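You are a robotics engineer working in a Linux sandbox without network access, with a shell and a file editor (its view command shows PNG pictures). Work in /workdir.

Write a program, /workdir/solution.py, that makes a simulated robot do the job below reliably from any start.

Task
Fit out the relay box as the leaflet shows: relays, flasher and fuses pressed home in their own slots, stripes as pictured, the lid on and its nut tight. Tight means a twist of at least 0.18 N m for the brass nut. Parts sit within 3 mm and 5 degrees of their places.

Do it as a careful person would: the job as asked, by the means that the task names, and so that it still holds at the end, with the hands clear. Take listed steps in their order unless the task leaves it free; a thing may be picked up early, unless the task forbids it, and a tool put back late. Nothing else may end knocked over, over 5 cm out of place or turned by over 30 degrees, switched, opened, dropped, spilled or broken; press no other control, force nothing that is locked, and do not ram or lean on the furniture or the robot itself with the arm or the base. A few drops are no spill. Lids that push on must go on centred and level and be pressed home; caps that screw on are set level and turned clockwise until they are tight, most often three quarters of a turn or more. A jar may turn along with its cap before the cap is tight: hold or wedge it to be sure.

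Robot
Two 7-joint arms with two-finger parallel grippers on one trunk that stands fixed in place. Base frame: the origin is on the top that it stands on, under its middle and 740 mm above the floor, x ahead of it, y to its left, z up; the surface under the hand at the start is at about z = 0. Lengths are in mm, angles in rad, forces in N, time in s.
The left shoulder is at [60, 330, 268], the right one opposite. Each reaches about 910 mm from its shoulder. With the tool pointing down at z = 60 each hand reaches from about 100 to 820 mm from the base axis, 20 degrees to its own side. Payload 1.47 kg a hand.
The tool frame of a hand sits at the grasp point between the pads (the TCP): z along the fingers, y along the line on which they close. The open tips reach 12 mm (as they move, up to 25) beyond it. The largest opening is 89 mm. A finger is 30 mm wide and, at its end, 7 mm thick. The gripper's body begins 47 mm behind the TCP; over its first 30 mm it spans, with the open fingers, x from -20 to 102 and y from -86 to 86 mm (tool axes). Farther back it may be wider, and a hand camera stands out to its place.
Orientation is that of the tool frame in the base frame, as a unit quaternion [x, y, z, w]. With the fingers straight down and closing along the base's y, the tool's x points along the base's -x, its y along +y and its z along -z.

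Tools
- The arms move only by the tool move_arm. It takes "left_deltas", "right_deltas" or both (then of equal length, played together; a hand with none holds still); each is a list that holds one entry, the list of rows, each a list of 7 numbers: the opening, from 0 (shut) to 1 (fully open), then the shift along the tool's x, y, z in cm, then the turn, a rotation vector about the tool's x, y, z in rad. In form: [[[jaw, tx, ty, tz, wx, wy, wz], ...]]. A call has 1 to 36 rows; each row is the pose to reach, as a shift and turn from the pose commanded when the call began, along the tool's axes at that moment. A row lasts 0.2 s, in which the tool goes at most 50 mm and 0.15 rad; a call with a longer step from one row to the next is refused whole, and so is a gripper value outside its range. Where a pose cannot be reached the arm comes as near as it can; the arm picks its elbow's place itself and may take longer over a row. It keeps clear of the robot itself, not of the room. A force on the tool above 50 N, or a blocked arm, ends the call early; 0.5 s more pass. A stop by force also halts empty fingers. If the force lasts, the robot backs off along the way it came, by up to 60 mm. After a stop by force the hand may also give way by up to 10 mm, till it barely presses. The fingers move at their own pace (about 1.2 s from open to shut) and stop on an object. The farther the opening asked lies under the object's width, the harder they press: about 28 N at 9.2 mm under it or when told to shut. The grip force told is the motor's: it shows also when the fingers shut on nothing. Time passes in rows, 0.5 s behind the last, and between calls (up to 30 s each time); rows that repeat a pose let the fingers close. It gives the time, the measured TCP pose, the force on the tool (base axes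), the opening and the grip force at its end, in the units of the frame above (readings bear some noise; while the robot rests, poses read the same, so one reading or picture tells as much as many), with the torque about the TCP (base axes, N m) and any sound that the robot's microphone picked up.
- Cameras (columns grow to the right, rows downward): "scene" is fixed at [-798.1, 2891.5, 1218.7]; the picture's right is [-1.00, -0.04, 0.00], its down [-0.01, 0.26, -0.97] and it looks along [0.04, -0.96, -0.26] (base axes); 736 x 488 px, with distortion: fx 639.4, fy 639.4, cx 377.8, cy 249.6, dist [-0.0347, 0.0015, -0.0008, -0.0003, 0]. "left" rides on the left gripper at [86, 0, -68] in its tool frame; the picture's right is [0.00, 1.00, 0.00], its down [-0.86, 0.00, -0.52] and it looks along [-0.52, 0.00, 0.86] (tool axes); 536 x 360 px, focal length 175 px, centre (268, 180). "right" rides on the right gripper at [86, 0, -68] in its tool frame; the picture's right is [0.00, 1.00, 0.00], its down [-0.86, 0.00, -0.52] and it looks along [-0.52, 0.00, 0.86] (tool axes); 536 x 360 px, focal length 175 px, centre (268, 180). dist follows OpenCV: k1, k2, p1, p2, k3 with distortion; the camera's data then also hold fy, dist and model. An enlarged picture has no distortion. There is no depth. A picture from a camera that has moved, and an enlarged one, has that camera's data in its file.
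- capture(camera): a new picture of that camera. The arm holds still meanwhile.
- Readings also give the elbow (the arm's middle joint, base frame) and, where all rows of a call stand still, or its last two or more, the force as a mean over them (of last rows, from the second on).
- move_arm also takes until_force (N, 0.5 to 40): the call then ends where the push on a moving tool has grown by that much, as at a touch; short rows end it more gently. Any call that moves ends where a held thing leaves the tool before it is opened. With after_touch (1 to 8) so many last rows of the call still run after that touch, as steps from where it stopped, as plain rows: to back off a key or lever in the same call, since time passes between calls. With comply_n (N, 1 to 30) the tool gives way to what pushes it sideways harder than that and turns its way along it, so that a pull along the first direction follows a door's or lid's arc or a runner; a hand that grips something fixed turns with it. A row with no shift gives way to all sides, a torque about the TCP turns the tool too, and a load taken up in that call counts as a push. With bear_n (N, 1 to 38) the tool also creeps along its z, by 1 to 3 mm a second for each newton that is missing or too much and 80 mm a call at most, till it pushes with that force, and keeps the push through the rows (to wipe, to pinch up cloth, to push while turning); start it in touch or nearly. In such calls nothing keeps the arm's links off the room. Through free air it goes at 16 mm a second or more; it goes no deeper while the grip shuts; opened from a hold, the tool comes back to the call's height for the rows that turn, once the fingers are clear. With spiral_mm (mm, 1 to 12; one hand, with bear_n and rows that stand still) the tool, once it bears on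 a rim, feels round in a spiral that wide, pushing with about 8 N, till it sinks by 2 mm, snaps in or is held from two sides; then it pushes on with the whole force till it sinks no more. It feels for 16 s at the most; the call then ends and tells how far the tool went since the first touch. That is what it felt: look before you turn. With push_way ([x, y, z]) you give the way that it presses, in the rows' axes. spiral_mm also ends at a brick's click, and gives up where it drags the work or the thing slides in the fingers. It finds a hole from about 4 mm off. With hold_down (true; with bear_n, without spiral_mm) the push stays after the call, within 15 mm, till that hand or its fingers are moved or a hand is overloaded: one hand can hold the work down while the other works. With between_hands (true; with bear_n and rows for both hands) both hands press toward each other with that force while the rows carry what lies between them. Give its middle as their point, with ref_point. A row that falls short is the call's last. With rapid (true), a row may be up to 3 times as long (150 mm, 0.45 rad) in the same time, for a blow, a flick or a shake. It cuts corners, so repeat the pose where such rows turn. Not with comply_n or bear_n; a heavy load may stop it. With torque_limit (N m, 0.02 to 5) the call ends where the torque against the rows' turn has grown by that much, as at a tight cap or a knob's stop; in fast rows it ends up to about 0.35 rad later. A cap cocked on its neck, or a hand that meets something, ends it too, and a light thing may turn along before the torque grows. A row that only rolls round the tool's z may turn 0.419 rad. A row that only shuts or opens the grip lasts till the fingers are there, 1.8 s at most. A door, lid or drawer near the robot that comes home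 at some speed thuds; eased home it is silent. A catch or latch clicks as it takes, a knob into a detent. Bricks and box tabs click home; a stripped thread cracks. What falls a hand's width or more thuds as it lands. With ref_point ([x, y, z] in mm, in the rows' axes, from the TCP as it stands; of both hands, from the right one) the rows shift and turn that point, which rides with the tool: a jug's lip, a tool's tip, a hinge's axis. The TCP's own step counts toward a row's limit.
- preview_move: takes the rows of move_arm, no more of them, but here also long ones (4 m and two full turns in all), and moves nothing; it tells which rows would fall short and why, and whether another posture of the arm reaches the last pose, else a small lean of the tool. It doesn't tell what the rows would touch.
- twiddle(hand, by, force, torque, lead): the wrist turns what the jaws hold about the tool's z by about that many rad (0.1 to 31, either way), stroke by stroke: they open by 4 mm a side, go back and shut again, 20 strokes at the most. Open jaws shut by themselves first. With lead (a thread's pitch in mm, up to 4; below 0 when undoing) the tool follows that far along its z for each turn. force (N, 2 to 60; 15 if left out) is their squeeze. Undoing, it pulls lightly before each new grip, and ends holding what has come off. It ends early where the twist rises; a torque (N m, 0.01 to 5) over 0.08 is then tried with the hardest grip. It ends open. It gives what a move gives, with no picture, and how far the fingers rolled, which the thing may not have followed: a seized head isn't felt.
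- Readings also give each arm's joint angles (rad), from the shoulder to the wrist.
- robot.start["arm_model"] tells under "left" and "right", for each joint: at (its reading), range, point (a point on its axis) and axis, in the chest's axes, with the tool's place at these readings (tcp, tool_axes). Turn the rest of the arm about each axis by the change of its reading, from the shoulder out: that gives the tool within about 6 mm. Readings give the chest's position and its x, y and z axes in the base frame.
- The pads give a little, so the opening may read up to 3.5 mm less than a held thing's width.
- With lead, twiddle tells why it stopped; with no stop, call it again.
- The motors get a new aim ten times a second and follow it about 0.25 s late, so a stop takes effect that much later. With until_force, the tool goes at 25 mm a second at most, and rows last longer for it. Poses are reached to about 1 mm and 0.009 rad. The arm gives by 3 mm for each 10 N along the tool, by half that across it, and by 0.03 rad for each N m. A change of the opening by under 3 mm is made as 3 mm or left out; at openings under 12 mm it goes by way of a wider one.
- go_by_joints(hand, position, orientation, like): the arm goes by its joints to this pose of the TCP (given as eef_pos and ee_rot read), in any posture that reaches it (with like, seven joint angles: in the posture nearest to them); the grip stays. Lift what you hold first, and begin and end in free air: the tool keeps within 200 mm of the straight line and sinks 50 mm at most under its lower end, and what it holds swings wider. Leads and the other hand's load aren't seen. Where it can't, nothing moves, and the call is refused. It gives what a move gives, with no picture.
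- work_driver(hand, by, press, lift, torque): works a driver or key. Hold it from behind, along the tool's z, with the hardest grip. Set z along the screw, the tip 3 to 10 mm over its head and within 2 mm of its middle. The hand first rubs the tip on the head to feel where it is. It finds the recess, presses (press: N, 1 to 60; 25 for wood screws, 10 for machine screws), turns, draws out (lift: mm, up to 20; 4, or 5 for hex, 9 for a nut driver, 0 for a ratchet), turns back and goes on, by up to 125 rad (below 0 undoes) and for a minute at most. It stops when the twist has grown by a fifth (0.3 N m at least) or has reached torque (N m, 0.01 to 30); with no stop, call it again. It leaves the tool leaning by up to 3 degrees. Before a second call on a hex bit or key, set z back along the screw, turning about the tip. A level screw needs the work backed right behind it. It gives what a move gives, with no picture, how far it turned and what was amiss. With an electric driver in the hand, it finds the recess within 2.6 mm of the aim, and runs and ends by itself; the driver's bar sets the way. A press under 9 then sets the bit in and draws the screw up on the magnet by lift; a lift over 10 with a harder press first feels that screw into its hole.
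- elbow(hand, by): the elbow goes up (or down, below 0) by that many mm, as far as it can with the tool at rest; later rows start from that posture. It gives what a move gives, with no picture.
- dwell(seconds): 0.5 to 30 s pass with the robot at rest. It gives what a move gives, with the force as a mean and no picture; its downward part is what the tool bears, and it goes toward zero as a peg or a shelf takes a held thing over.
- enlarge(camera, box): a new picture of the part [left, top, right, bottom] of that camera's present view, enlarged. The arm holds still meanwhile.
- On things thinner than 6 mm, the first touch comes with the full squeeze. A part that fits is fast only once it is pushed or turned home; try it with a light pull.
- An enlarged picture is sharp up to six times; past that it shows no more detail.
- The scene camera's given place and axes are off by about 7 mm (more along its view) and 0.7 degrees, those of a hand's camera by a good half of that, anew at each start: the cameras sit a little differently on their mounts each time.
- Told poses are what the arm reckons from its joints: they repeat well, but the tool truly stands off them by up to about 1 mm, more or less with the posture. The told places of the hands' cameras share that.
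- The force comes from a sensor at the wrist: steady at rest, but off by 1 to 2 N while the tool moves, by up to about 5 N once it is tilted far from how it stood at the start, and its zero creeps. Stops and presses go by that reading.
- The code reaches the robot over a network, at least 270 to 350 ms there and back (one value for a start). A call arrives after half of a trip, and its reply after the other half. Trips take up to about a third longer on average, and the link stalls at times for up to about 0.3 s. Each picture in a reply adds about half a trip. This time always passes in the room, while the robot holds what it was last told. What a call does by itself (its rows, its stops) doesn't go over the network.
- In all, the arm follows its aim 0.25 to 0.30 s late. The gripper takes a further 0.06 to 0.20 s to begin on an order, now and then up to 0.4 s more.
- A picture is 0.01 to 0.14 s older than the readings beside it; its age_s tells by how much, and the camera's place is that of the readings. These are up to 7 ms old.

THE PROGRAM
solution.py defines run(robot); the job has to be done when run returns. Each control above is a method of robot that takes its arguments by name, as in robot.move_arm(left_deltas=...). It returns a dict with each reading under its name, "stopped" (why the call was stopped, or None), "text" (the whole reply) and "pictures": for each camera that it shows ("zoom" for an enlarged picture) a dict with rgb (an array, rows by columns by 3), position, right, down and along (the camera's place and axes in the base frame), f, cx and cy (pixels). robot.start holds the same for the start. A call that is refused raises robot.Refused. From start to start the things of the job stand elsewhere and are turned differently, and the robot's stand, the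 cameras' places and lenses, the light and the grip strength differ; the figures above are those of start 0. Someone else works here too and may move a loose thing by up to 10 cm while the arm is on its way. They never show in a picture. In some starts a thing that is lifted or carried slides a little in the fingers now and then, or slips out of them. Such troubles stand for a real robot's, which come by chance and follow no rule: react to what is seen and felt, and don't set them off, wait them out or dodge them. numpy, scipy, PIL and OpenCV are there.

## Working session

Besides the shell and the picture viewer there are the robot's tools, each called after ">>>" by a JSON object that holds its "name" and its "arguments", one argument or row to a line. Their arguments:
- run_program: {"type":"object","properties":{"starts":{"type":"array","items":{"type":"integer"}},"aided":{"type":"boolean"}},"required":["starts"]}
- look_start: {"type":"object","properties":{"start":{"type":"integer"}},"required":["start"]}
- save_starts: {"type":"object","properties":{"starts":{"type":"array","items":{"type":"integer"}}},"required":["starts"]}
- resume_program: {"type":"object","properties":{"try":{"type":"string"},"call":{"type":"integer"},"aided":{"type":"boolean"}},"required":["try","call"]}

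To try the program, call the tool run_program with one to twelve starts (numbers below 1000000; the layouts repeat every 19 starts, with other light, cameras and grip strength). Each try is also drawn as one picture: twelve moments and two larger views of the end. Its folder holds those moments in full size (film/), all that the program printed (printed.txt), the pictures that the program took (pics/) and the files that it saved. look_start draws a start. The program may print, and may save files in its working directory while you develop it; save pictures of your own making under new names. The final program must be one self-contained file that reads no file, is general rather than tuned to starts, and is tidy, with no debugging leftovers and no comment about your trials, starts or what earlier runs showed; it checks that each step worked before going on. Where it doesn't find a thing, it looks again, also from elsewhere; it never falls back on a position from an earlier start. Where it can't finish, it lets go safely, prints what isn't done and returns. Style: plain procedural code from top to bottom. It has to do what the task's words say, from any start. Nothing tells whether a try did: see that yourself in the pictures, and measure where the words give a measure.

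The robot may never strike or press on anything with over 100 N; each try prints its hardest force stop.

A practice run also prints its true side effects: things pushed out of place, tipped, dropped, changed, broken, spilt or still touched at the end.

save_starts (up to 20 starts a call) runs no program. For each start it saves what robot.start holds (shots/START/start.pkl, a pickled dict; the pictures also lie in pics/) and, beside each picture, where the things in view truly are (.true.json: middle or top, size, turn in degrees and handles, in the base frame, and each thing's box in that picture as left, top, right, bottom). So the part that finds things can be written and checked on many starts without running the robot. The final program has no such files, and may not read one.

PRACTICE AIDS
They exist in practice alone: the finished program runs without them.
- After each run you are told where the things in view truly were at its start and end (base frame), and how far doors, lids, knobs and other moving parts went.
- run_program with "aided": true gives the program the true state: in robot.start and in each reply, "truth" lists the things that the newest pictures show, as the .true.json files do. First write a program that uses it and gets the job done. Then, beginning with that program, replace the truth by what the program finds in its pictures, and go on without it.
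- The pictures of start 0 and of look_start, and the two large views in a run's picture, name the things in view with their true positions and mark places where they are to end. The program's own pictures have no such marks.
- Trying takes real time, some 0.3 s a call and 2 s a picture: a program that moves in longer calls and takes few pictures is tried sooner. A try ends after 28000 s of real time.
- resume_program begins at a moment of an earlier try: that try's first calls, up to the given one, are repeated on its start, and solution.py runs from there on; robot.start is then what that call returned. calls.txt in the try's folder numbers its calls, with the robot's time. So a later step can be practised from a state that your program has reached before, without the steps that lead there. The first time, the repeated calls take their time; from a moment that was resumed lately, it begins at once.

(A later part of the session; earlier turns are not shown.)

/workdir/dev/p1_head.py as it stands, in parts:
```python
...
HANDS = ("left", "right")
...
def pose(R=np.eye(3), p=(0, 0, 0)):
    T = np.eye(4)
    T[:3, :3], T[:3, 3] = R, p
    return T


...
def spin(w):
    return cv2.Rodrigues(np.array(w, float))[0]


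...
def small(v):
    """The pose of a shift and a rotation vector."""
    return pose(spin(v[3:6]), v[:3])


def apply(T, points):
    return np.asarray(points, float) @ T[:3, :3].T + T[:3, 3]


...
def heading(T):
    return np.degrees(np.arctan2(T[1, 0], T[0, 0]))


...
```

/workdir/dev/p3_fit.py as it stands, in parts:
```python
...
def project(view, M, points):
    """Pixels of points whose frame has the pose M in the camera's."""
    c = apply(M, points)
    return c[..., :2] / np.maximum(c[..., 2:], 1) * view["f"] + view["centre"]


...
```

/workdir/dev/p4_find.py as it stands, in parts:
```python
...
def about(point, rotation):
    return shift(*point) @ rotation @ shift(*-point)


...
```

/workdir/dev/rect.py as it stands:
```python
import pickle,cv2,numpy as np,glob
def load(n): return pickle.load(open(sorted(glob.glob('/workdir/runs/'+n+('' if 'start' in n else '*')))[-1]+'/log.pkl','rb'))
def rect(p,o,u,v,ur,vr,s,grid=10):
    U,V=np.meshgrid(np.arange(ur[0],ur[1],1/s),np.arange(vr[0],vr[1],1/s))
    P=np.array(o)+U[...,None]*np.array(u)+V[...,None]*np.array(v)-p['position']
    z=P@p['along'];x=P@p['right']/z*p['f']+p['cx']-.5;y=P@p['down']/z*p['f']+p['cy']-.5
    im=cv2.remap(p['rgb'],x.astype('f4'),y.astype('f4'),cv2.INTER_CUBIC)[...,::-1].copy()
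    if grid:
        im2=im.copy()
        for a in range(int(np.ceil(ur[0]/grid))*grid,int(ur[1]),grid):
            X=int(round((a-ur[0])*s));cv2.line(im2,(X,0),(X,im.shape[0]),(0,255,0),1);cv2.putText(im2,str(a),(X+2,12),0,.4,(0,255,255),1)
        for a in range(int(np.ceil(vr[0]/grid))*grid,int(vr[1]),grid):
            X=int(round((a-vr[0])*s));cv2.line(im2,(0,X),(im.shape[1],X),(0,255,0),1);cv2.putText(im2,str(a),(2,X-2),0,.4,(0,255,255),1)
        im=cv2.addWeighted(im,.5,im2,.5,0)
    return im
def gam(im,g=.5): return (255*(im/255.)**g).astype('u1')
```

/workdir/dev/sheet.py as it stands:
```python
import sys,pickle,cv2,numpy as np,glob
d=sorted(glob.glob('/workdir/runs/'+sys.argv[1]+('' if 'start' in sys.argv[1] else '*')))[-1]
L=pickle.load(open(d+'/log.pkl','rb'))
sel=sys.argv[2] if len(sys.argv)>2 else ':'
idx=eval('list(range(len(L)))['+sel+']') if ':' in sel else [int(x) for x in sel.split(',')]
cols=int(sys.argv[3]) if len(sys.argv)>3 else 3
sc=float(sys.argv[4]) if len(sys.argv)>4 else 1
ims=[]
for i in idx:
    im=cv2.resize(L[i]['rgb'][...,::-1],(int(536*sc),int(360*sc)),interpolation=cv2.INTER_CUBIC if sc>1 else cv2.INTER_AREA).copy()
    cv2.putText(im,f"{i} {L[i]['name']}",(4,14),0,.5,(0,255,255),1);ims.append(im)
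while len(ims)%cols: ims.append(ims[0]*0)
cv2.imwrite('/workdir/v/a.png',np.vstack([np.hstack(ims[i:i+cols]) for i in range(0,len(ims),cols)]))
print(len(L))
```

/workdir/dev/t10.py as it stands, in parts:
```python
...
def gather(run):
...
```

```bash
cd /workdir && cat > dev/t11.py <<'EOF'
__name__='x'
exec(open('/workdir/dev/t10.py').read())
def screws(arm,q,chest):
    T=np.eye(4); out=[]
    for p,a,at,qi in zip(arm['point'],arm['axis'],arm['at'],q):
        p,a=np.array(p,float),np.array(a,float)
        out.append((apply(T,p)+chest,T[:3,:3]@a)); T=T@about(p,pose(spin(a*(qi-at))))
    return out,T
def bundle2(G,box,h,arm,js,ps):
    sigma=np.r_[5,5,5,[.01]*3,20,20,.2,.1,[js]*6,np.tile([.4*ps,.4*ps,.4*ps,.001*ps,.001*ps,.001*ps],len(G))]
    Q=[pickle.loads(v['state'])['reading'] for v,_ in G]
    SC=[screws(arm,r[h+'_joint angles'],np.array(r['chest position']))[0] for r in Q]
    def res(x):
        T=box@small([*x[6:9],0,0,x[9]]); out=[x/sigma]
        for k,(v,(pts,px,n,w,c,_)) in enumerate(G):
            E=np.eye(4)
            for (p,a),d in zip(SC[k],x[10:16]): E=E@about(p,pose(spin(a*d)))
            M=inv(E@v['told']@small(x[16+6*k:22+6*k])@small(x[:6]))@T
            out.append(w*c*((project(v,M,pts)-px)*n).sum(1))
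        return np.concatenate(out)
    r=least_squares(res,np.zeros(len(sigma)),x_scale=sigma); x=r.x
    return x,2*r.cost,((x/sigma)[16:]**2).sum(),box@small([*x[6:9],0,0,x[9]]),Q
for run in sys.argv[1:]:
    G,st=gather(run); arms=pickle.load(open('/workdir/shots/%s/start.pkl'%run.split('start')[1],'rb'))['arm_model']
    for h in HANDS:
        for js in (1e-7,.004):
            x,c,pc,B,Q=bundle2(G[h],st['boxes'][h],h,arms[h],js,1)
            print(run[-2:],h[0],len(G[h]),x[:3].round(1),np.degrees(x[3:6]).round(2),'dq',np.degrees(x[10:16]).round(2),'box',B[:2,3].round(1),round(heading(B),2),'cost %.0f pose %.0f'%(c,pc))
            if run.endswith('27') and h=='right':
                for k,(v,_) in enumerate(G[h]):
                    d=x[16+6*k:22+6*k]; print('    ',v['name'][:4],'t%.0f'%Q[k]['time_s'],v['tcp'][h][:3,3].round(0),round(heading(v['tcp'][h])),np.round(Q[k][h+'_joint angles'],1) if js<1e-6 else '',d[:3].round(1),np.degrees(d[3:]).round(2))
EOF
python3 dev/t11.py 015_start27 015_start34 015_start21 | sed -e 's/  */ /g'
```

```text
27 l 15 [ 0. -0.6 7.5] [-0.39 0.04 -0.64] dq [ 0. 0. -0. 0. 0. 0.] box [346.8 49.7] -0.12 cost 663 pose 113
27 l 15 [0. 0.2 6.6] [-0.42 -0.01 -0.63] dq [-0. -0.27 0.12 0.51 0.11 -0.18] box [344.1 50.1] -0.25 cost 552 pose 80
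27 r 21 [ 1.5 -0. 11.8] [ 0.19 0.23 -0.44] dq [-0. 0. -0. 0. 0. 0.] box [347.7 52.2] 0.16 cost 1091 pose 433
 cali t18 [362. 45. 208.] 180 [ 0.6 0.1 0.3 2. -0. 1.1 -2.2] [ 0.2 -0.3 0.2] [ 0.05 -0.01 0.03]
 cali t22 [342. 6. 248.] 100 [ 0.6 -0.1 0.3 2.1 0. 1.2 -0.9] [-1. -0.5 -0.1] [ 0.03 -0.09 -0.08]
 cali t26 [292. 46. 228.] 20 [ 0.5 -0.2 0.5 2.3 -0. 0.9 0.7] [-1.3 0.8 0.7] [-0.09 -0.11 -0.01]
 cali t31 [ 382. -124. 368.] 135 [ 0.6 -0.3 -0.2 1.9 0.2 1.6 -1.9] [-0.4 -0.8 -0.7] [ 0.18 0.01 -0.11]
 meas t177 [ 319. -520. 340.] -30 [-0.2 -0.6 -0.3 2.2 -0.1 1.5 0.1] [-1.5 1. -0.4] [-0.21 -0.28 -0.22]
 meas t182 [ 319. -520. 340.] -30 [-0.2 -0.6 -0.3 2.2 -0.1 1.5 0.1] [-1.3 1. -0.6] [-0.22 -0.28 -0.22]
 hove t644 [327. 124. 141.] -180 [ 1.4 0.3 -0.4 1.9 0.1 0.9 -2.2] [ 0.2 0.3 -0.1] [-0.02 -0. -0.02]
 hove t724 [330. 124. 116.] -179 [ 1.4 0.3 -0.3 2. 0.1 0.8 -2.2] [ 0.3 0.4 -0.2] [-0.02 0. -0.03]
 hove t896 [326. 95. 139.] -180 [ 1.9 0.4 -1. 2. 0.4 0.9 -2.4] [ 0.7 0.6 -0.7] [-0.04 0.02 -0.03]
 hove t902 [330. 93. 112.] -179 [ 1.9 0.4 -0.9 2.1 0.4 0.9 -2.4] [ 0.6 0.8 -0.7] [-0.04 0.01 -0.04]
 hove t1306 [327. 92. 142.] 0 [ 3. -0.6 -1.8 2. -0.7 1.1 1.5] [ 0. -0.3 -0.8] [0.02 0.06 0.13]
 hove t1312 [327. 95. 114.] 0 [ 3. -0.7 -1.9 2. -0.8 1.1 1.5] [ 0.1 -0.2 -0.7] [0.02 0.08 0.08]
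 hove t1470 [326. 64. 140.] 0 [ 2.8 -0.9 -1.6 2.1 -1. 1.3 1.7] [ 0.6 -0.3 0.4] [0.04 0.11 0.16]
 hove t1750 [327. 34. 142.] 0 [ 2.7 -0.7 -1.6 2.2 -0.8 1.2 1.6] [ 0.4 -0.4 0.3] [0.04 0.09 0.21]
 hove t1755 [324. 38. 116.] 1 [ 2.7 -0.8 -1.6 2.2 -0.9 1.1 1.6] [ 0.5 -0.5 0.5] [0.05 0.12 0.2 ]
 hove t1963 [327. 8. 141.] -180 [ 2.4 -0.1 -1.5 2.3 -0.1 0.8 -2.1] [-0.5 1.1 -0.1] [-0.07 -0.04 0.02]
 hove t1968 [324. 8. 111.] -179 [ 2.7 -0.2 -1.8 2.4 -0.3 0.8 -2. ] [-0.7 1.7 0.1] [-0.08 -0.03 0.01]
 hove t2174 [322. -19. 116.] 1 [ 2.5 -0.9 -1.5 2.3 -1. 1.2 1.6] [ 0.9 -0.5 1.1] [0.05 0.09 0.04]
 hove t2178 [324. -20. 119.] 1 [ 2.5 -0.9 -1.5 2.3 -1. 1.2 1.6] [ 0.7 -0.6 0.9] [0.06 0.08 0.05]
 hove t2259 [349. 51. 224.] -90 [ 3. -1.5 -1.1 1.9 -1.3 2. -2.9] [ 0.7 -1.6 0.3] [ 0.13 0.1 -0.08]
 hove t2266 [349. 49. 158.] -89 [ 2.9 -1.6 -1.2 2. -1.4 1.9 -2.9] [ 0.8 -1.6 0.9] [ 0.13 0.09 -0.08]
27 r 21 [ 0.9 0.8 11.5] [ 0.24 0.28 -0.47] dq [ 0. 0.21 -0.37 -0.19 0.23 0.31] box [349.5 49.7] -0.26 cost 564 pose 19
 cali t18 [362. 45. 208.] 180 [0.1 0.2 0.2] [-0.05 0.01 0.03]
 cali t22 [342. 6. 248.] 100 [ 0.2 -0. 0.2] [-0.02 0.02 0.01]
 cali t26 [292. 46. 228.] 20 [-0.2 -0.2 0. ] [ 0.02 -0.02 0.01]
 cali t31 [ 382. -124. 368.] 135 [-0. 0.2 0.3] [-0.03 0.01 -0.01]
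 meas t177 [ 319. -520. 340.] -30 [-0.5 0.2 0.2] [ 0. -0.04 -0.02]
 meas t182 [ 319. -520. 340.] -30 [-0.2 0.1 -0. ] [-0. -0.04 -0.02]
 hove t644 [327. 124. 141.] -180 [ 0.3 0.1 -0. ] [-0.01 0.01 0.01]
 hove t724 [330. 124. 116.] -179 [ 0.4 0.1 -0.2] [-0.01 0.01 -0. ]
 hove t896 [326. 95. 139.] -180 [ 0.1 -0.1 0. ] [-0.01 0. 0. ]
 hove t902 [330. 93. 112.] -179 [ 0. -0.1 -0.1] [-0.01 -0.01 -0.01]
 hove t1306 [327. 92. 142.] 0 [-0.2 -0.1 -0.3] [ 0.01 -0.01 0.01]
 hove t1312 [327. 95. 114.] 0 [-0.1 0.1 -0.1] [ 0.01 0.01 -0.02]
 hove t1470 [326. 64. 140.] 0 [ 0. 0.1 -0.2] [ 0.02 -0. -0.02]
 hove t1750 [327. 34. 142.] 0 [-0.1 0. -0.1] [ 0. -0. 0.02]
 hove t1755 [324. 38. 116.] 1 [0.1 0.1 0.2] [ 0.02 0.02 -0.01]
 hove t1963 [327. 8. 141.] -180 [-0.3 -0.1 0. ] [ 0. -0.01 0.01]
 hove t1968 [324. 8. 111.] -179 [-0.4 -0.1 0.1] [ 0. -0. 0.]
 hove t2174 [322. -19. 116.] 1 [0.3 0.2 0.3] [-0. 0.03 -0.01]
 hove t2178 [324. -20. 119.] 1 [0.1 0.1 0.1] [ 0.01 0.01 -0. ]
 hove t2259 [349. 51. 224.] -90 [ 0.1 -0.3 -0.3] [0.03 0. 0.01]
 hove t2266 [349. 49. 158.] -89 [ 0.1 -0.4 -0.3] [0.02 0.02 0.01]
34 l 16 [-0.1 0.7 -3.2] [0.22 0.29 0.28] dq [ 0. -0. -0. 0. 0. 0.] box [346.9 -0.9] -0.12 cost 644 pose 75
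34 l 16 [-0.3 0.9 -3.6] [0.14 0.35 0.16] dq [-0. -0.41 0.08 0.56 -0.07 -0.19] box [345.1 0.3] -0.14 cost 564 pose 64
34 r 16 [1.4 4.5 0.2] [ 0.28 -0.05 0.1 ] dq [ 0. -0. 0. -0. -0. -0.] box [346.8 1.2] 0.04 cost 263 pose 17
34 r 16 [1.4 4.1 0.4] [ 0.22 -0.07 0.1 ] dq [ 0. -0.07 0.03 -0.05 0. 0.02] box [346.9 1.5] 0.07 cost 254 pose 10
21 l 16 [2.2 2.2 2.4] [ 0.17 -0.33 -0.17] dq [ 0. -0. -0. 0. 0. 0.] box [347. 49.1] -0.06 cost 621 pose 77
21 l 16 [2.1 2.3 2. ] [ 0.13 -0.32 -0.26] dq [ 0. -0.25 -0.16 0.31 -0.02 -0.05] box [346.9 51. ] 0.19 cost 564 pose 69
21 r 16 [ 1.9 -2.7 4.9] [0.16 0.28 0.03] dq [-0. -0. -0. 0. 0. -0.] box [347.1 50.5] 0.04 cost 572 pose 21
21 r 16 [ 1.9 -2.5 4.9] [ 0.15 0.28 -0.01] dq [-0. -0.04 -0.01 0.07 0.03 -0.11] box [347.1 50.7] 0.05 cost 558 pose 11
```

```bash
cd /workdir && cat > dev/t4.py <<'EOF'
exec(open('/workdir/dev/off.py').read())
for run in sys.argv[1:]:
    L=load(run); last={}; print(run)
    for h in HANDS:
      low=999
      for p in L:
        r=pickle.loads(p['state'])['reading']; low=min(low,r[h+'_elbow'][2])
        if abs(p['tcp'][h][1,3])>500:
            q=np.array(r[h+'_joint angles'])
            if h not in last or abs(q-last[h]).max()>.45: print('  ',h[0],int(r['time_s']),q.round(1),np.round(r[h+'_elbow'])); last[h]=q
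      print('   lowest',low)
print(np.round(pickle.load(open('/workdir/shots/0/start.pkl','rb'))['arm_model']['left']['range'],2).tolist())
EOF
python3 dev/t4.py 015_start27 015_start34 015_start21 015_start26 015_start31 | sed -e 's/  */ /g'
```

```text
015_start27
 l 17 [-0. -0.6 -0.4 2.2 -0.2 1.5 0.2] [-69. 351. 536.]
 l 1749 [ 0.5 -0.8 -0.7 2.2 -0.5 1.7 0.5] [-87. 459. 493.]
 lowest 414.9
 r 46 [-0.3 -0.6 -0.3 2.2 -0.1 1.5 0. ] [ -52. -316. 543.]
 r 930 [ 0.5 -0.8 -0.7 2.2 -0.5 1.6 0.5] [ -90. -455. 493.]
 r 1370 [ 1.2 -1.4 -0.7 2.1 -0.9 2.2 1. ] [ -4. -609. 350.]
 r 1876 [ 0.3 -0.7 -0.6 2.2 -0.4 1.6 0.3] [ -83. -398. 520.]
 r 2102 [ 1.2 -1.4 -0.7 2.1 -0.9 2.2 1. ] [ 1. -610. 349.]
 lowest 248.9
015_start34
 l 16 [-0. -0.6 -0.4 2.2 -0.2 1.5 0.2] [-68. 352. 536.]
 l 1544 [ 1.3 -0.7 -1.2 1.8 2.5 -1.6 -2.5] [ 53. 511. 504.]
 lowest 412.9
 r 45 [-0.6 -0.5 0. 2.2 0. 1.5 -0.1] [ -22. -268. 548.]
 r 924 [-0.2 -0.6 -0.3 2.2 -0.2 1.5 0.1] [ -57. -329. 542.]
 r 2064 [-0.7 -0.5 0.1 2.2 0. 1.5 -0.1] [ -15. -260. 547.]
 lowest 363.1
015_start21
 l 17 [-0.7 -0.5 0.1 2.2 0. 1.5 -0.1] [-13. 258. 548.]
 l 981 [ 0.7 -1. -0.8 2.2 -0.6 1.8 0.6] [-83. 509. 458.]
 lowest 291.1
 r 45 [-0.2 -0.6 -0.3 2.2 -0.1 1.5 0. ] [ -53. -316. 543.]
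 r 1036 [ 0.4 -0.8 -0.7 2.2 -0.5 1.6 0.4] [ -88. -430. 506.]
 lowest 411.1
015_start26
 l 19 [-0.7 -0.5 0.1 2.2 0. 1.5 -0.1] [-14. 258. 547.]
 l 569 [ 1. -1.2 -0.8 2.1 -0.8 1.9 0.8] [-55. 564. 411.]
 lowest 229.8
 r 48 [-0.1 -0.6 -0.4 2.2 -0.2 1.5 0.1] [ -59. -331. 541.]
 r 961 [ 0.6 -0.9 -0.8 2.2 -0.6 1.7 0.5] [ -85. -484. 477.]
 lowest 390.1
015_start31
 l 16 [-0. -0.6 -0.4 2.2 -0.2 1.5 0.2] [-66. 350. 537.]
 l 1050 [-0.8 -0.5 0.1 2.2 0.1 1.5 -0.2] [-10. 252. 547.]
 lowest 407.9
 r 45 [-0.2 -0.6 -0.3 2.2 -0.2 1.5 0.1] [ -59. -329. 541.]
 r 658 [ 0.5 -0.8 -0.7 2.2 -0.5 1.6 0.4] [ -88. -452. 496.]
 lowest 315.1
[[-3.05, 3.05], [-2.02, 2.06], [-3.05, 3.05], [-0.05, 3.16], [-3.05, 3.05], [-1.66, 3.11], [-3.05, 3.05]]
```

```bash
cd /workdir && grep -n '\*\|grip ' runs/015_start34/notes.txt | sed -e 's/  */ /g' | sed -n '/STEP blue/,/END/p' | cut -c1-150 | sed -e 's/ mid .*score/ sc/'
```

```text
616:[1222 #485] *STEP blue fuse [-22. -14.5 0. ]
625:[1232 #492] *examine blue fuse [460. 347. 8.] -> blue fuse [460. 346. 11.] z[-0.01 1. -0.02] m0.93 2.7s
631:[1247 #498] *TROUBLE in pick_up the fingers missed the blue fuse
640:[1255 #504] *examine blue fuse [460. 346. 11.] -> blue fuse [461. 340. 10.] z[-0.01 1. -0.02] m0.93 2.9s
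647:[1272 #511] *picked blue fuse l lay cost 4.0 w34 gap4.5 [458.4 334. 31.7] l35 c-179
662:[1293 #523] *examine blue fuse [418. 219. 23.] -> blue fuse [415. 218. 16.] z[ 0.02 1. -0. ] m0.85 5.4s
669:[1312 #530] *picked blue fuse l lay cost 3.4 w34 gap4.5 [427.1 211.3 37.7] l0 c179
734:[1358 #591] *examine blue fuse [298. 190. 17.] -> blue fuse [298. 190. 16.] z[-0. 1. -0.] m0.87 6.2s
741:[1386 #598] *TROUBLE in pick_up the fingers missed the blue fuse
750:[1393 #604] *examine blue fuse [298. 190. 16.] -> blue fuse [285. 249. 16.] z[-0.02 1. -0. ] m0.89 4.0s
763:[1403 #609] *examine blue fuse [285. 249. 16.] -> blue fuse [285. 249. 16.] z[-0.02 1. -0. ] m0.86 10.2s
772:[1437 #618] *picked blue fuse l lay cost 3.5 w34 gap4.5 [296.8 242.8 37.5] l0 c-179
827:[1476 #666] *examine blue fuse [298. 190. 17.] -> blue fuse [298. 189. 16.] z[ 0. 1. -0.] m0.86 9.5s
834:[1499 #673] *picked blue fuse l lay cost 3.4 w34 gap4.5 [310. 182.8 37.5] l0 c180
861:[1526 #699] *examine blue fuse [207. 71. 17.] -> blue fuse [207. 71. 16.] z[-0. 1. 0.] m0.85 2.5s
878:[1583 #717] *picked blue fuse r pass cost 3.4 w29 gap4.5 [206.4 53.7 37.3] l0 c-89
882:[1616 #721] grip err [ 0. 1.1 -1. ] sc [0.8 0.8 0.43 0.48]
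900:[1639 #740] *TROUBLE in hover the left hand cannot reach the seat
961:[1696 #801] *examine blue fuse [209. 59. 38.] -> blue fuse [208. 59. 36.] z[-0. 0. 1.] m0.92 1.2s
969:[1712 #809] *picked blue fuse l fit cost 0.4 w9 gap4.5 [208.4 58.9 59.8] l0 c61
977:[1712 #816] *TROUBLE in hover the left hand cannot reach the seat
1088:[1796 #921] *examine blue fuse [298. 299. 37.] -> blue fuse [279. 311. 16.] z[-0.9 0.43 0. ] m0.86 11.4s
1096:[1828 #929] *picked blue fuse l pass cost 2.3 w29 gap4.5 [295.6 303.2 37.5] l0 c155
1101:[1836 #934] grip err [ 1. 0.5 -1. ] sc [0.79 0.5 0.71 0.79]
1114:[1861 #949] grip err [ 0.9 1.1 -0.2] sc [0.75 0.67 0.75 0.73]
1119:[1866 #953] grip err [0.9 1.9 0.3] sc [0.79 0.8 0.79 0.79]
1136:[1888 #966] *inserted snaps 8
1145:[1900 #974] *top -0.0 snaps 8
1146:[1900 #974] *STEP yellow fuse [-22. -43.5 0. ]
1156:[1911 #981] *examine yellow fuse [412. 312. 16.] -> yellow fuse [412. 312. 16.] z[ 0.99 -0.12 -0. ] m0.96 5.1s
1163:[1929 #988] *picked yellow fuse l lay cost 3.4 w29 gap4.5 [410.6 312.3 37.5] l0 c173
1198:[1963 #1022] *examine yellow fuse [217. 66. 17.] -> yellow fuse [216. 65. 16.] z[ 0.87 0.49 -0. ] m0.99 2.4s
1220:[1993 #1045] *picked yellow fuse r pass cost 3.4 w29 gap4.5 [200.9 56.5 37.4] l0 c-150
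1224:[1998 #1049] grip err [-0.3 1.1 -1. ] sc [0.81 0.8 0.41 0.78]
1242:[2020 #1068] *TROUBLE in hover the left hand cannot reach the seat
1294:[2067 #1120] *examine yellow fuse [209. 59. 38.] -> yellow fuse [209. 84. 16.] z[0. 1. 0.] m0.89 1.1s
1300:[2073 #1125] *examine yellow fuse [209. 84. 16.] -> yellow fuse [209. 84. 16.] z[0. 1. 0.] m0.93 1.0s
1307:[2087 #1132] *picked yellow fuse l pass cost 2.2 w29 gap4.5 [209.3 65.9 37.9] l0 c90
1312:[2096 #1137] grip err [ 0.6 0.6 -0.5] sc [0.77 0.75 0.44 0.77]
1325:[2120 #1152] grip err [ 0.6 1.8 -0.3] sc [0.58 0.58 0.6 0.57]
1330:[2125 #1156] grip err [1.5 1.7 0.4] sc [0.73 0.74 0.73 0.71]
1349:[2149 #1171] *inserted snaps 9
1360:[2166 #1181] *top -0.1 snaps 9
1361:[2166 #1181] *STEP red fuse [-22. -72.5 0. ]
1371:[2177 #1188] *examine red fuse [274. 365. 16.] -> red fuse [274. 365. 16.] z[-0.08 -1. -0. ] m0.91 5.0s
1378:[2197 #1195] *picked red fuse l pass cost 2.3 w29 gap4.5 [275.1 383.2 37.5] l0 c-95
1382:[2202 #1199] grip err [ 1.5 0. -1. ] sc [0.78 0.43 0.78 0.79]
1395:[2227 #1214] grip err [ 0.6 1.8 -0.1] sc [0.68 0.68 0.74 0.68]
1400:[2232 #1218] grip err [ 0.7 1.9 -0.2] sc [0.83 0.82 0.84 0.81]
1417:[2253 #1231] *inserted snaps 10
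1428:[2267 #1241] *top -0.0 snaps 10
1429:[2267 #1241] *STEP lid [ 0. 0. 43.]
1441:[2272 #1246] *examine lid [ 393. -251. 69.] -> lid [ 393. -251. 69.] z[0. 0. 1.] m0.75 7.7s
1448:[2293 #1253] *picked lid r fit cost 0.8 w40 gap4.5 [ 392.9 -250.4 89.3] l0 c96
1453:[2298 #1258] grip err [ 2. -0.1 0.7] sc [0.7 0.27 0.39 0.7 ]
1458:[2304 #1262] grip err [ 1.3 -0.7 0.4] sc [0.75 0.75 0.67 0.75]
1481:[2334 #1281] *inserted snaps 10
1507:[2370 #1306] *top -0.0 snaps 10
1508:[2370 #1306] *STEP nut [ 0. 0. 53.]
1550:[2401 #1346] *examine nut [231. -37. 20.] -> nut [231. -36. 20.] z[0. 0. 1.] m0.79 5.3s
1647:[2484 #1444] *picked nut r fit cost 1.5 w27 gap4.5 [231.2 -35.2 42.7] l0 c5
1649:[2486 #1446] *TROUBLE in hover the nut slipped out of the fingers
1693:[2522 #1488] *examine nut [231. -35. 21.] -> nut [230. -35. 20.] z[0. 0. 1.] m0.77 5.4s
1817:[2619 #1613] *TROUBLE in pick_up the nut slipped out of the fingers
1862:[2655 #1655] *examine nut [230. -34. 21.] -> nut [230. -34. 20.] z[ 0. -0. 1.] m0.79 6.5s
1884:[2678 #1677] *TROUBLE in travel the left hand did not get where it was sent
1925:[2706 #1715] *examine nut [230. -34. 20.] -> nut [230. -34. 20.] z[0. 0. 1.] m0.79 5.3s
2022:[2789 #1813] *TROUBLE in pick_up the nut slipped out of the fingers
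2066:[2825 #1855] *examine nut [230. -32. 21.] -> nut [231. -32. 20.] z[ 0. -0. 1.] m0.75 5.2s
2095:[2863 #1885] *picked nut r fit cost 1.5 w27 gap4.5 [230.8 -30.5 42.7] l0 c1
2100:[2867 #1890] grip err [ 1.8 -0.8 -2.5] sc [0.72 0.72 0.72 0.63]
2105:[2873 #1894] grip err [ 2.6 -1.4 -2.5] sc [0.68 0.68 0.67 0.68]
2118:[2890 #1904] *inserted snaps 10
2137:[3068 #1922] *top -0.0 snaps 10
2140:[3074 #1925] *END
```

```bash
cd /workdir && f() { sed -n "$1" runs/015_start34/notes.txt | grep -v 'locate\| pic ' | sed -e 's/  */ /g' -e 's/hand would fall short: row [0-9, ]*//' | awk '/preview/{n++; if(n>2)next} !/preview/{n=0} {print}' | cut -c1-170; echo; }; f '625,632p;647,662p;669,742p'; f '1550,1650p;1810,1817p;1862,1885p;2015,2022p;2088,2097p'
```

```text
[1232 #492] *examine blue fuse [460. 347. 8.] -> blue fuse [460. 346. 11.] z[-0.01 1. -0.02] m0.93 2.7s
[1239 #494] mv4 l [467.9 341.7 87.8] l3 c-180 F [-0.4, 0.7, -0.5] w 43.2 j7 -0.1 
[1243 #496] mv12 l [471.5 340.8 32.8] l3 c-180 F [-0.3, 0.3, -0.4] w 43.2 j7 -0.2 {'until_force': 6}
[1245 #497] mv1 l [471.7 341.1 34.6] l3 c-180 F [-1.0, 1.2, 3.7] w 21.6 j7 -0.2 
[1247 #498] mv1 l [471.5 341. 34.5] l3 c-180 F [-0.1, 0.3, -0.5] w 43.6 j7 -0.2 
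[1247 #498] *TROUBLE in pick_up the fingers missed the blue fuse
[1249 #499] mv2 l [468.8 341. 83.4] l3 c-180 F [0.0, 0.5, -0.3] w 43.6 j7 -0.1 
[1272 #511] *picked blue fuse l lay cost 4.0 w34 gap4.5 [458.4 334. 31.7] l35 c-179
[1277 #513] mv9 l [412.6 212.8 88.4] l42 c-180 F [-0.5, 0.2, -0.3] w 33.8 j7 -0.2 
[1280 #514] mv12 l [412.2 212.8 43.5] l42 c-180 F [-0.6, -0.1, 0.1] w 33.8 j7 -0.2 {'until_force': 4} stopped in row 12 (left hand): the force on the tool changed by as m
[1282 #515] mv1 l [412.4 213.2 44.3] l42 c-179 F [-0.2, 0.3, -0.4] w 33.8 j7 -0.2 
[1283 #516] mv1 l [412.4 213.1 44.2] l42 c-179 F [-0.2, 0.3, -0.2] w 42.8 j7 -0.2 
[1285 #517] mv2 l [378.8 213.9 81.3] l42 c-179 F [-0.5, 0.5, -0.3] w 42.8 j7 -0.0 
[1285 #518] preview l 11 [428.1 219.3 174.7] l0 c180 left (row 9: joint 5 at its end (1 is at the shoulder); short by 3.0 mm and 0.052 rad; another posture of the arm rea
[1291 #520] mv12 l [343.1 219.2 174.7] l0 c180 F [-0.2, 0.5, -0.4] w 59.8 j7 -2.6 
[1293 #522] mv2 l [428.2 218.9 174.9] l0 c-180 F [-0.3, 0.4, -0.5] w 59.8 j7 -2.3 
[1293 #523] *examine blue fuse [418. 219. 23.] -> blue fuse [415. 218. 16.] z[ 0.02 1. -0. ] m0.85 5.4s
[1312 #530] *picked blue fuse l lay cost 3.4 w34 gap4.5 [427.1 211.3 37.7] l0 c179
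[1312 #531] preview l 20 [ 204.7 -162.9 38.3] l0 c60 left (row 10: joint 1 at its end (1 is at the shoulder); short by 10.0 mm and 0.087 rad; another posture of the arm r
[1312 #532] preview l 21 [ 204.7 -162.9 38.3] l0 c60 left (row 10: joint 1, 6 at its end (1 is at the shoulder); short by 23.0 mm and 0.227 rad; another posture of the ar
[1344 #582] mv9 l [309.1 183.7 83.4] l0 c180 F [-0.3, 0.1, -0.6] w 33.8 j7 -2.0 
[1348 #583] mv12 l [309.8 183.6 38.1] l0 c-180 F [-0.6, 0.2, 0.3] w 33.8 j7 -1.8 {'until_force': 4} stopped in row 12 (left hand): the force on the tool changed by as muc
[1350 #584] mv1 l [309.8 183.9 39. ] l0 c-180 F [-0.3, 0.1, -0.8] w 33.8 j7 -1.8 
[1351 #585] mv1 l [309.7 183.9 38.8] l0 c-180 F [-0.3, 0.2, -0.7] w 42.8 j7 -1.8 
[1353 #586] mv2 l [309.6 184.6 88.9] l0 c180 F [-0.2, 0.5, -0.8] w 42.8 j7 -2.0 
[1356 #588] mv6 l [223.4 190.6 168.7] l0 c-180 F [-0.5, 0.4, -1.0] w 60.1 j7 -1.8 
[1358 #590] mv2 l [309.3 189.1 168.9] l0 c180 F [-0.4, 0.2, -0.5] w 60.1 j7 -2.1 
[1358 #591] *examine blue fuse [298. 190. 17.] -> blue fuse [298. 190. 16.] z[-0. 1. -0.] m0.87 6.2s
[1373 #593] mv21 l [300.5 177.5 150.8] l0 c-8 F [-0.3, 0.6, -0.6] w 38.2 j7 0.9 
[1377 #594] mv15 l [298.7 171.5 91.9] l0 c90 F [-0.1, 0.4, -0.3] w 38.2 j7 2.7 
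[1381 #596] mv12 l [298.1 172.1 36.8] l0 c90 F [-0.6, 0.7, -0.3] w 38.2 j7 2.9 {'until_force': 6}
[1384 #597] mv1 l [298.1 172.1 36.9] l0 c90 F [-0.2, 0.3, -0.5] w 0.0 j7 2.9 
[1386 #598] mv1 l [298.1 172.2 36.8] l0 c90 F [-0.4, 0.3, -0.6] w 38.2 j7 2.9 
[1386 #598] *TROUBLE in pick_up the fingers missed the blue fuse
[1387 #599] mv2 l [298. 171.9 86.5] l0 c90 F [-0.5, 0.3, -0.4] w 38.2 j7 2.7 

[2401 #1346] *examine nut [231. -37. 20.] -> nut [231. -36. 20.] z[0. 0. 1.] m0.79 5.3s
[2401 #1347] preview l 19 [231. -36.4 145. ] l0 c5 left (row 7: joint 1 at its end (1 is at the shoulder); short by 5.0 mm and 0.105 rad; another posture of the arm reach
[2401 #1348] preview l 21 [231. -36.4 145. ] l0 c5 left (row 9: joint 1 at its end (1 is at the shoulder); short by 7.0 mm and 0.279 rad; another posture of the arm reach
[2467 #1436] mv11 l [323.3 520.1 339.7] l0 c-150 F [-0.4, 1.5, -0.9] w 15.1 j7 -2.5 
[2473 #1438] mv21 r [ 247.8 -129. 176.8] l0 c-36 F [-0.4, 0.1, 1.6] w 36.0 j7 -2.0 
[2475 #1439] mv7 r [231.2 -36.3 98.2] l0 c5 F [-0.2, 0.3, 1.6] w 36.0 j7 -2.3 
[2479 #1441] mv12 r [232.3 -36. 42.5] l0 c5 F [-0.3, 0.7, 1.6] w 36.0 j7 -2.2 {'until_force': 6}
[2481 #1442] mv1 r [232.4 -35.8 42.9] l0 c5 F [-0.4, 0.6, 2.1] w 26.6 j7 -2.2 
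[2483 #1443] mv3 r [232.2 -35.6 63.1] l0 c5 F [-0.1, 0.1, 1.5] w 26.6 j7 -2.3 
[2484 #1444] mv1 r [231.5 -35. 88. ] l0 c5 F [-0.4, 0.6, 1.8] w 26.6 j7 -2.3 
[2484 #1444] *picked nut r fit cost 1.5 w27 gap4.5 [231.2 -35.2 42.7] l0 c5
[2486 #1446] mv6 r [231.8 -35.4 95.1] l0 c5 F [-1.0, 0.8, 1.1] w 0.0 j7 -2.3 stopped in row 1 (right hand): the held thing left the tool; the commanded pose is now the me
[2486 #1446] *TROUBLE in hover the nut slipped out of the fingers
[2487 #1447] mv2 r [231.7 -35.3 144.9] l0 c5 F [-0.4, 0.0, 1.4] w 0.0 j7 -2.4 
[2608 #1607] mv21 r [ 247.1 -127.7 177.9] l0 c-36 F [-0.2, 0.1, 1.5] w 36.0 j7 -1.9 
[2610 #1608] mv7 r [229.1 -35.6 97.3] l0 c6 F [0.0, -0.3, 1.9] w 36.0 j7 -2.3 
[2614 #1610] mv11 r [230.1 -34.9 42.6] l0 c6 F [-0.1, 0.6, 1.9] w 36.0 j7 -2.2 {'until_force': 6}
[2616 #1611] mv1 r [230.3 -34.7 43. ] l0 c6 F [0.1, 0.2, 2.3] w 26.6 j7 -2.2 
[2618 #1612] mv3 r [230.4 -34.5 63. ] l0 c6 F [0.4, 0.7, 1.4] w 21.2 j7 -2.3 
[2619 #1613] mv1 r [230.1 -34.7 63.5] l0 c6 F [0.1, 0.6, 2.2] w 0.0 j7 -2.3 stopped in row 1 (right hand): the held thing left the tool; the commanded pose is now the mea
[2619 #1613] *TROUBLE in pick_up the nut slipped out of the fingers
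[2655 #1655] *examine nut [230. -34. 21.] -> nut [230. -34. 20.] z[ 0. -0. 1.] m0.79 6.5s
[2655 #1656] preview l 18 [230. -33.8 145. ] l0 c-2 left (row 7: joint 1 at its end (1 is at the shoulder); short by 8.0 mm and 0.279 rad; another posture of the arm reac
[2655 #1657] preview l 20 [230. -33.8 145. ] l0 c-2 left (row 8: joint 1 at its end (1 is at the shoulder); short by 3.0 mm and 0.087 rad; another posture of the arm reac
[2678 #1677] mv11 l [324. 519.5 338.9] l0 c-150 F [-0.3, 1.4, -0.9] w 14.8 j7 -2.4 
[2678 #1677] *TROUBLE in travel the left hand did not get where it was sent
[2678 #1678] preview l 14 [235. -42.5 171.5] l0 c120 left (row 13: joint 1 at its end (1 is at the shoulder); short by 40.0 mm and 0.0 rad; another posture of the arm rea
[2778 #1807] mv21 r [ 243.8 -110.8 171.7] l0 c-38 F [0.3, 0.0, 1.9] w 36.0 j7 -1.9 
[2780 #1808] mv6 r [229.5 -33.1 97.3] l0 c-6 F [0.2, 0.0, 1.9] w 36.0 j7 -2.1 
[2784 #1810] mv11 r [229.8 -33.1 42.6] l0 c-6 F [0.5, 0.5, 1.8] w 36.0 j7 -2.0 {'until_force': 6}
[2786 #1811] mv1 r [229.8 -33.2 42.8] l0 c-6 F [0.6, 0.1, 2.2] w 25.9 j7 -2.0 
[2788 #1812] mv3 r [229.8 -32.6 62.5] l0 c-6 F [0.2, 0.1, 1.7] w 23.8 j7 -2.1 
[2789 #1813] mv1 r [229.9 -33. 68.9] l0 c-6 F [0.3, -0.1, 2.0] w 0.0 j7 -2.1 stopped in row 1 (right hand): the held thing left the tool; the commanded pose is now the me
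[2789 #1813] *TROUBLE in pick_up the nut slipped out of the fingers
[2852 #1879] mv21 r [ 247.4 -124.7 178.4] l0 c-40 F [0.3, -0.2, 1.7] w 36.0 j7 -1.9 
[2854 #1880] mv7 r [230.6 -31.7 98. ] l0 c1 F [0.5, 0.6, 2.5] w 36.0 j7 -2.2 
[2859 #1882] mv12 r [231. -30.2 43.3] l0 c1 F [0.6, 0.9, 2.1] w 36.0 j7 -2.1 {'until_force': 6}
[2860 #1883] mv1 r [231. -30.2 42.3] l0 c1 F [0.5, 0.8, 1.8] w 26.6 j7 -2.1 
[2862 #1884] mv3 r [230.5 -30.5 62.8] l0 c1 F [0.2, 0.4, 1.2] w 26.6 j7 -2.2 
[2863 #1885] mv1 r [230.9 -30.6 87.6] l0 c1 F [1.1, 0.7, 1.8] w 26.6 j7 -2.2 
[2863 #1885] *picked nut r fit cost 1.5 w27 gap4.5 [230.8 -30.5 42.7] l0 c1
[2867 #1887] mv6 r [345.8 1.7 177.1] l0 c0 F [0.2, 0.7, 1.2] w 26.6 j7 -2.3 
```

```bash
cd /workdir && grep -n ' pic ' runs/015_start34/notes.txt | awk -F'[#\\]]' '($2>586 && $2<606) || ($2>1438 && $2<1490) || ($2>1606 && $2<1612)|| ($2>1806 && $2<1812) || ($2>1879 && $2<1896)' | cut -d: -f2 | tr '\n' ';'; echo; sed -n '1440,1447p' runs/015_start34/calls.txt | cut -c1-200; ls runs/015_start34; cat dev/rect.py | head -12
```

```text
[1356 #589] pic 109 l close_views;[1358 #591] pic 110 l close_views;[1377 #595] pic 111 l pick_up;[1390 #602] pic 112 l close_views;[1393 #604] pic 113 l close_views;[2475 #1440] pic 187 r pick_up;[2519 #1486] pic 188 l close_views;[2522 #1488] pic 189 l close_views;[2610 #1609] pic 190 r pick_up;[2780 #1809] pic 195 r pick_up;[2854 #1881] pic 198 r pick_up;[2867 #1888] pic 199 r hover;[2867 #1889] pic 200 r measure_grip;[2867 #1890] pic 201 l measure_grip;[2873 #1892] pic 202 r hover;[2873 #1893] pic 203 r measure_grip;[2873 #1894] pic 204 l measure_grip;
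1440 2475.5 s enlarge
1441 2479.3 s move_arm
1442 2481.2 s move_arm
1443 2482.8 s move_arm
1444 2484.1 s move_arm
1445 2484.6 s preview_move
1446 2485.8 s move_arm
1447 2487.2 s move_arm
calls.txt
film
film.png
log.pkl
notes.txt
pics
printed.txt
solution.py
import pickle,cv2,numpy as np,glob
def load(n): return pickle.load(open(sorted(glob.glob('/workdir/runs/'+n+('' if 'start' in n else '*')))[-1]+'/log.pkl','rb'))
def rect(p,o,u,v,ur,vr,s,grid=10):
    U,V=np.meshgrid(np.arange(ur[0],ur[1],1/s),np.arange(vr[0],vr[1],1/s))
    P=np.array(o)+U[...,None]*np.array(u)+V[...,None]*np.array(v)-p['position']
    z=P@p['along'];x=P@p['right']/z*p['f']+p['cx']-.5;y=P@p['down']/z*p['f']+p['cy']-.5
    im=cv2.remap(p['rgb'],x.astype('f4'),y.astype('f4'),cv2.INTER_CUBIC)[...,::-1].copy()
    if grid:
        im2=im.copy()
        for a in range(int(np.ceil(ur[0]/grid))*grid,int(ur[1]),grid):
            X=int(round((a-ur[0])*s));cv2.line(im2,(X,0),(X,im.shape[0]),(0,255,0),1);cv2.putText(im2,str(a),(X+2,12),0,.4,(0,255,255),1)
        for a in range(int(np.ceil(vr[0]/grid))*grid,int(vr[1]),grid):
```

```bash
cd /workdir && python3 dev/sheet.py 015_start34 109,111,112,187,190,195,198,200,203 3 0.9
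```

```text
205
```

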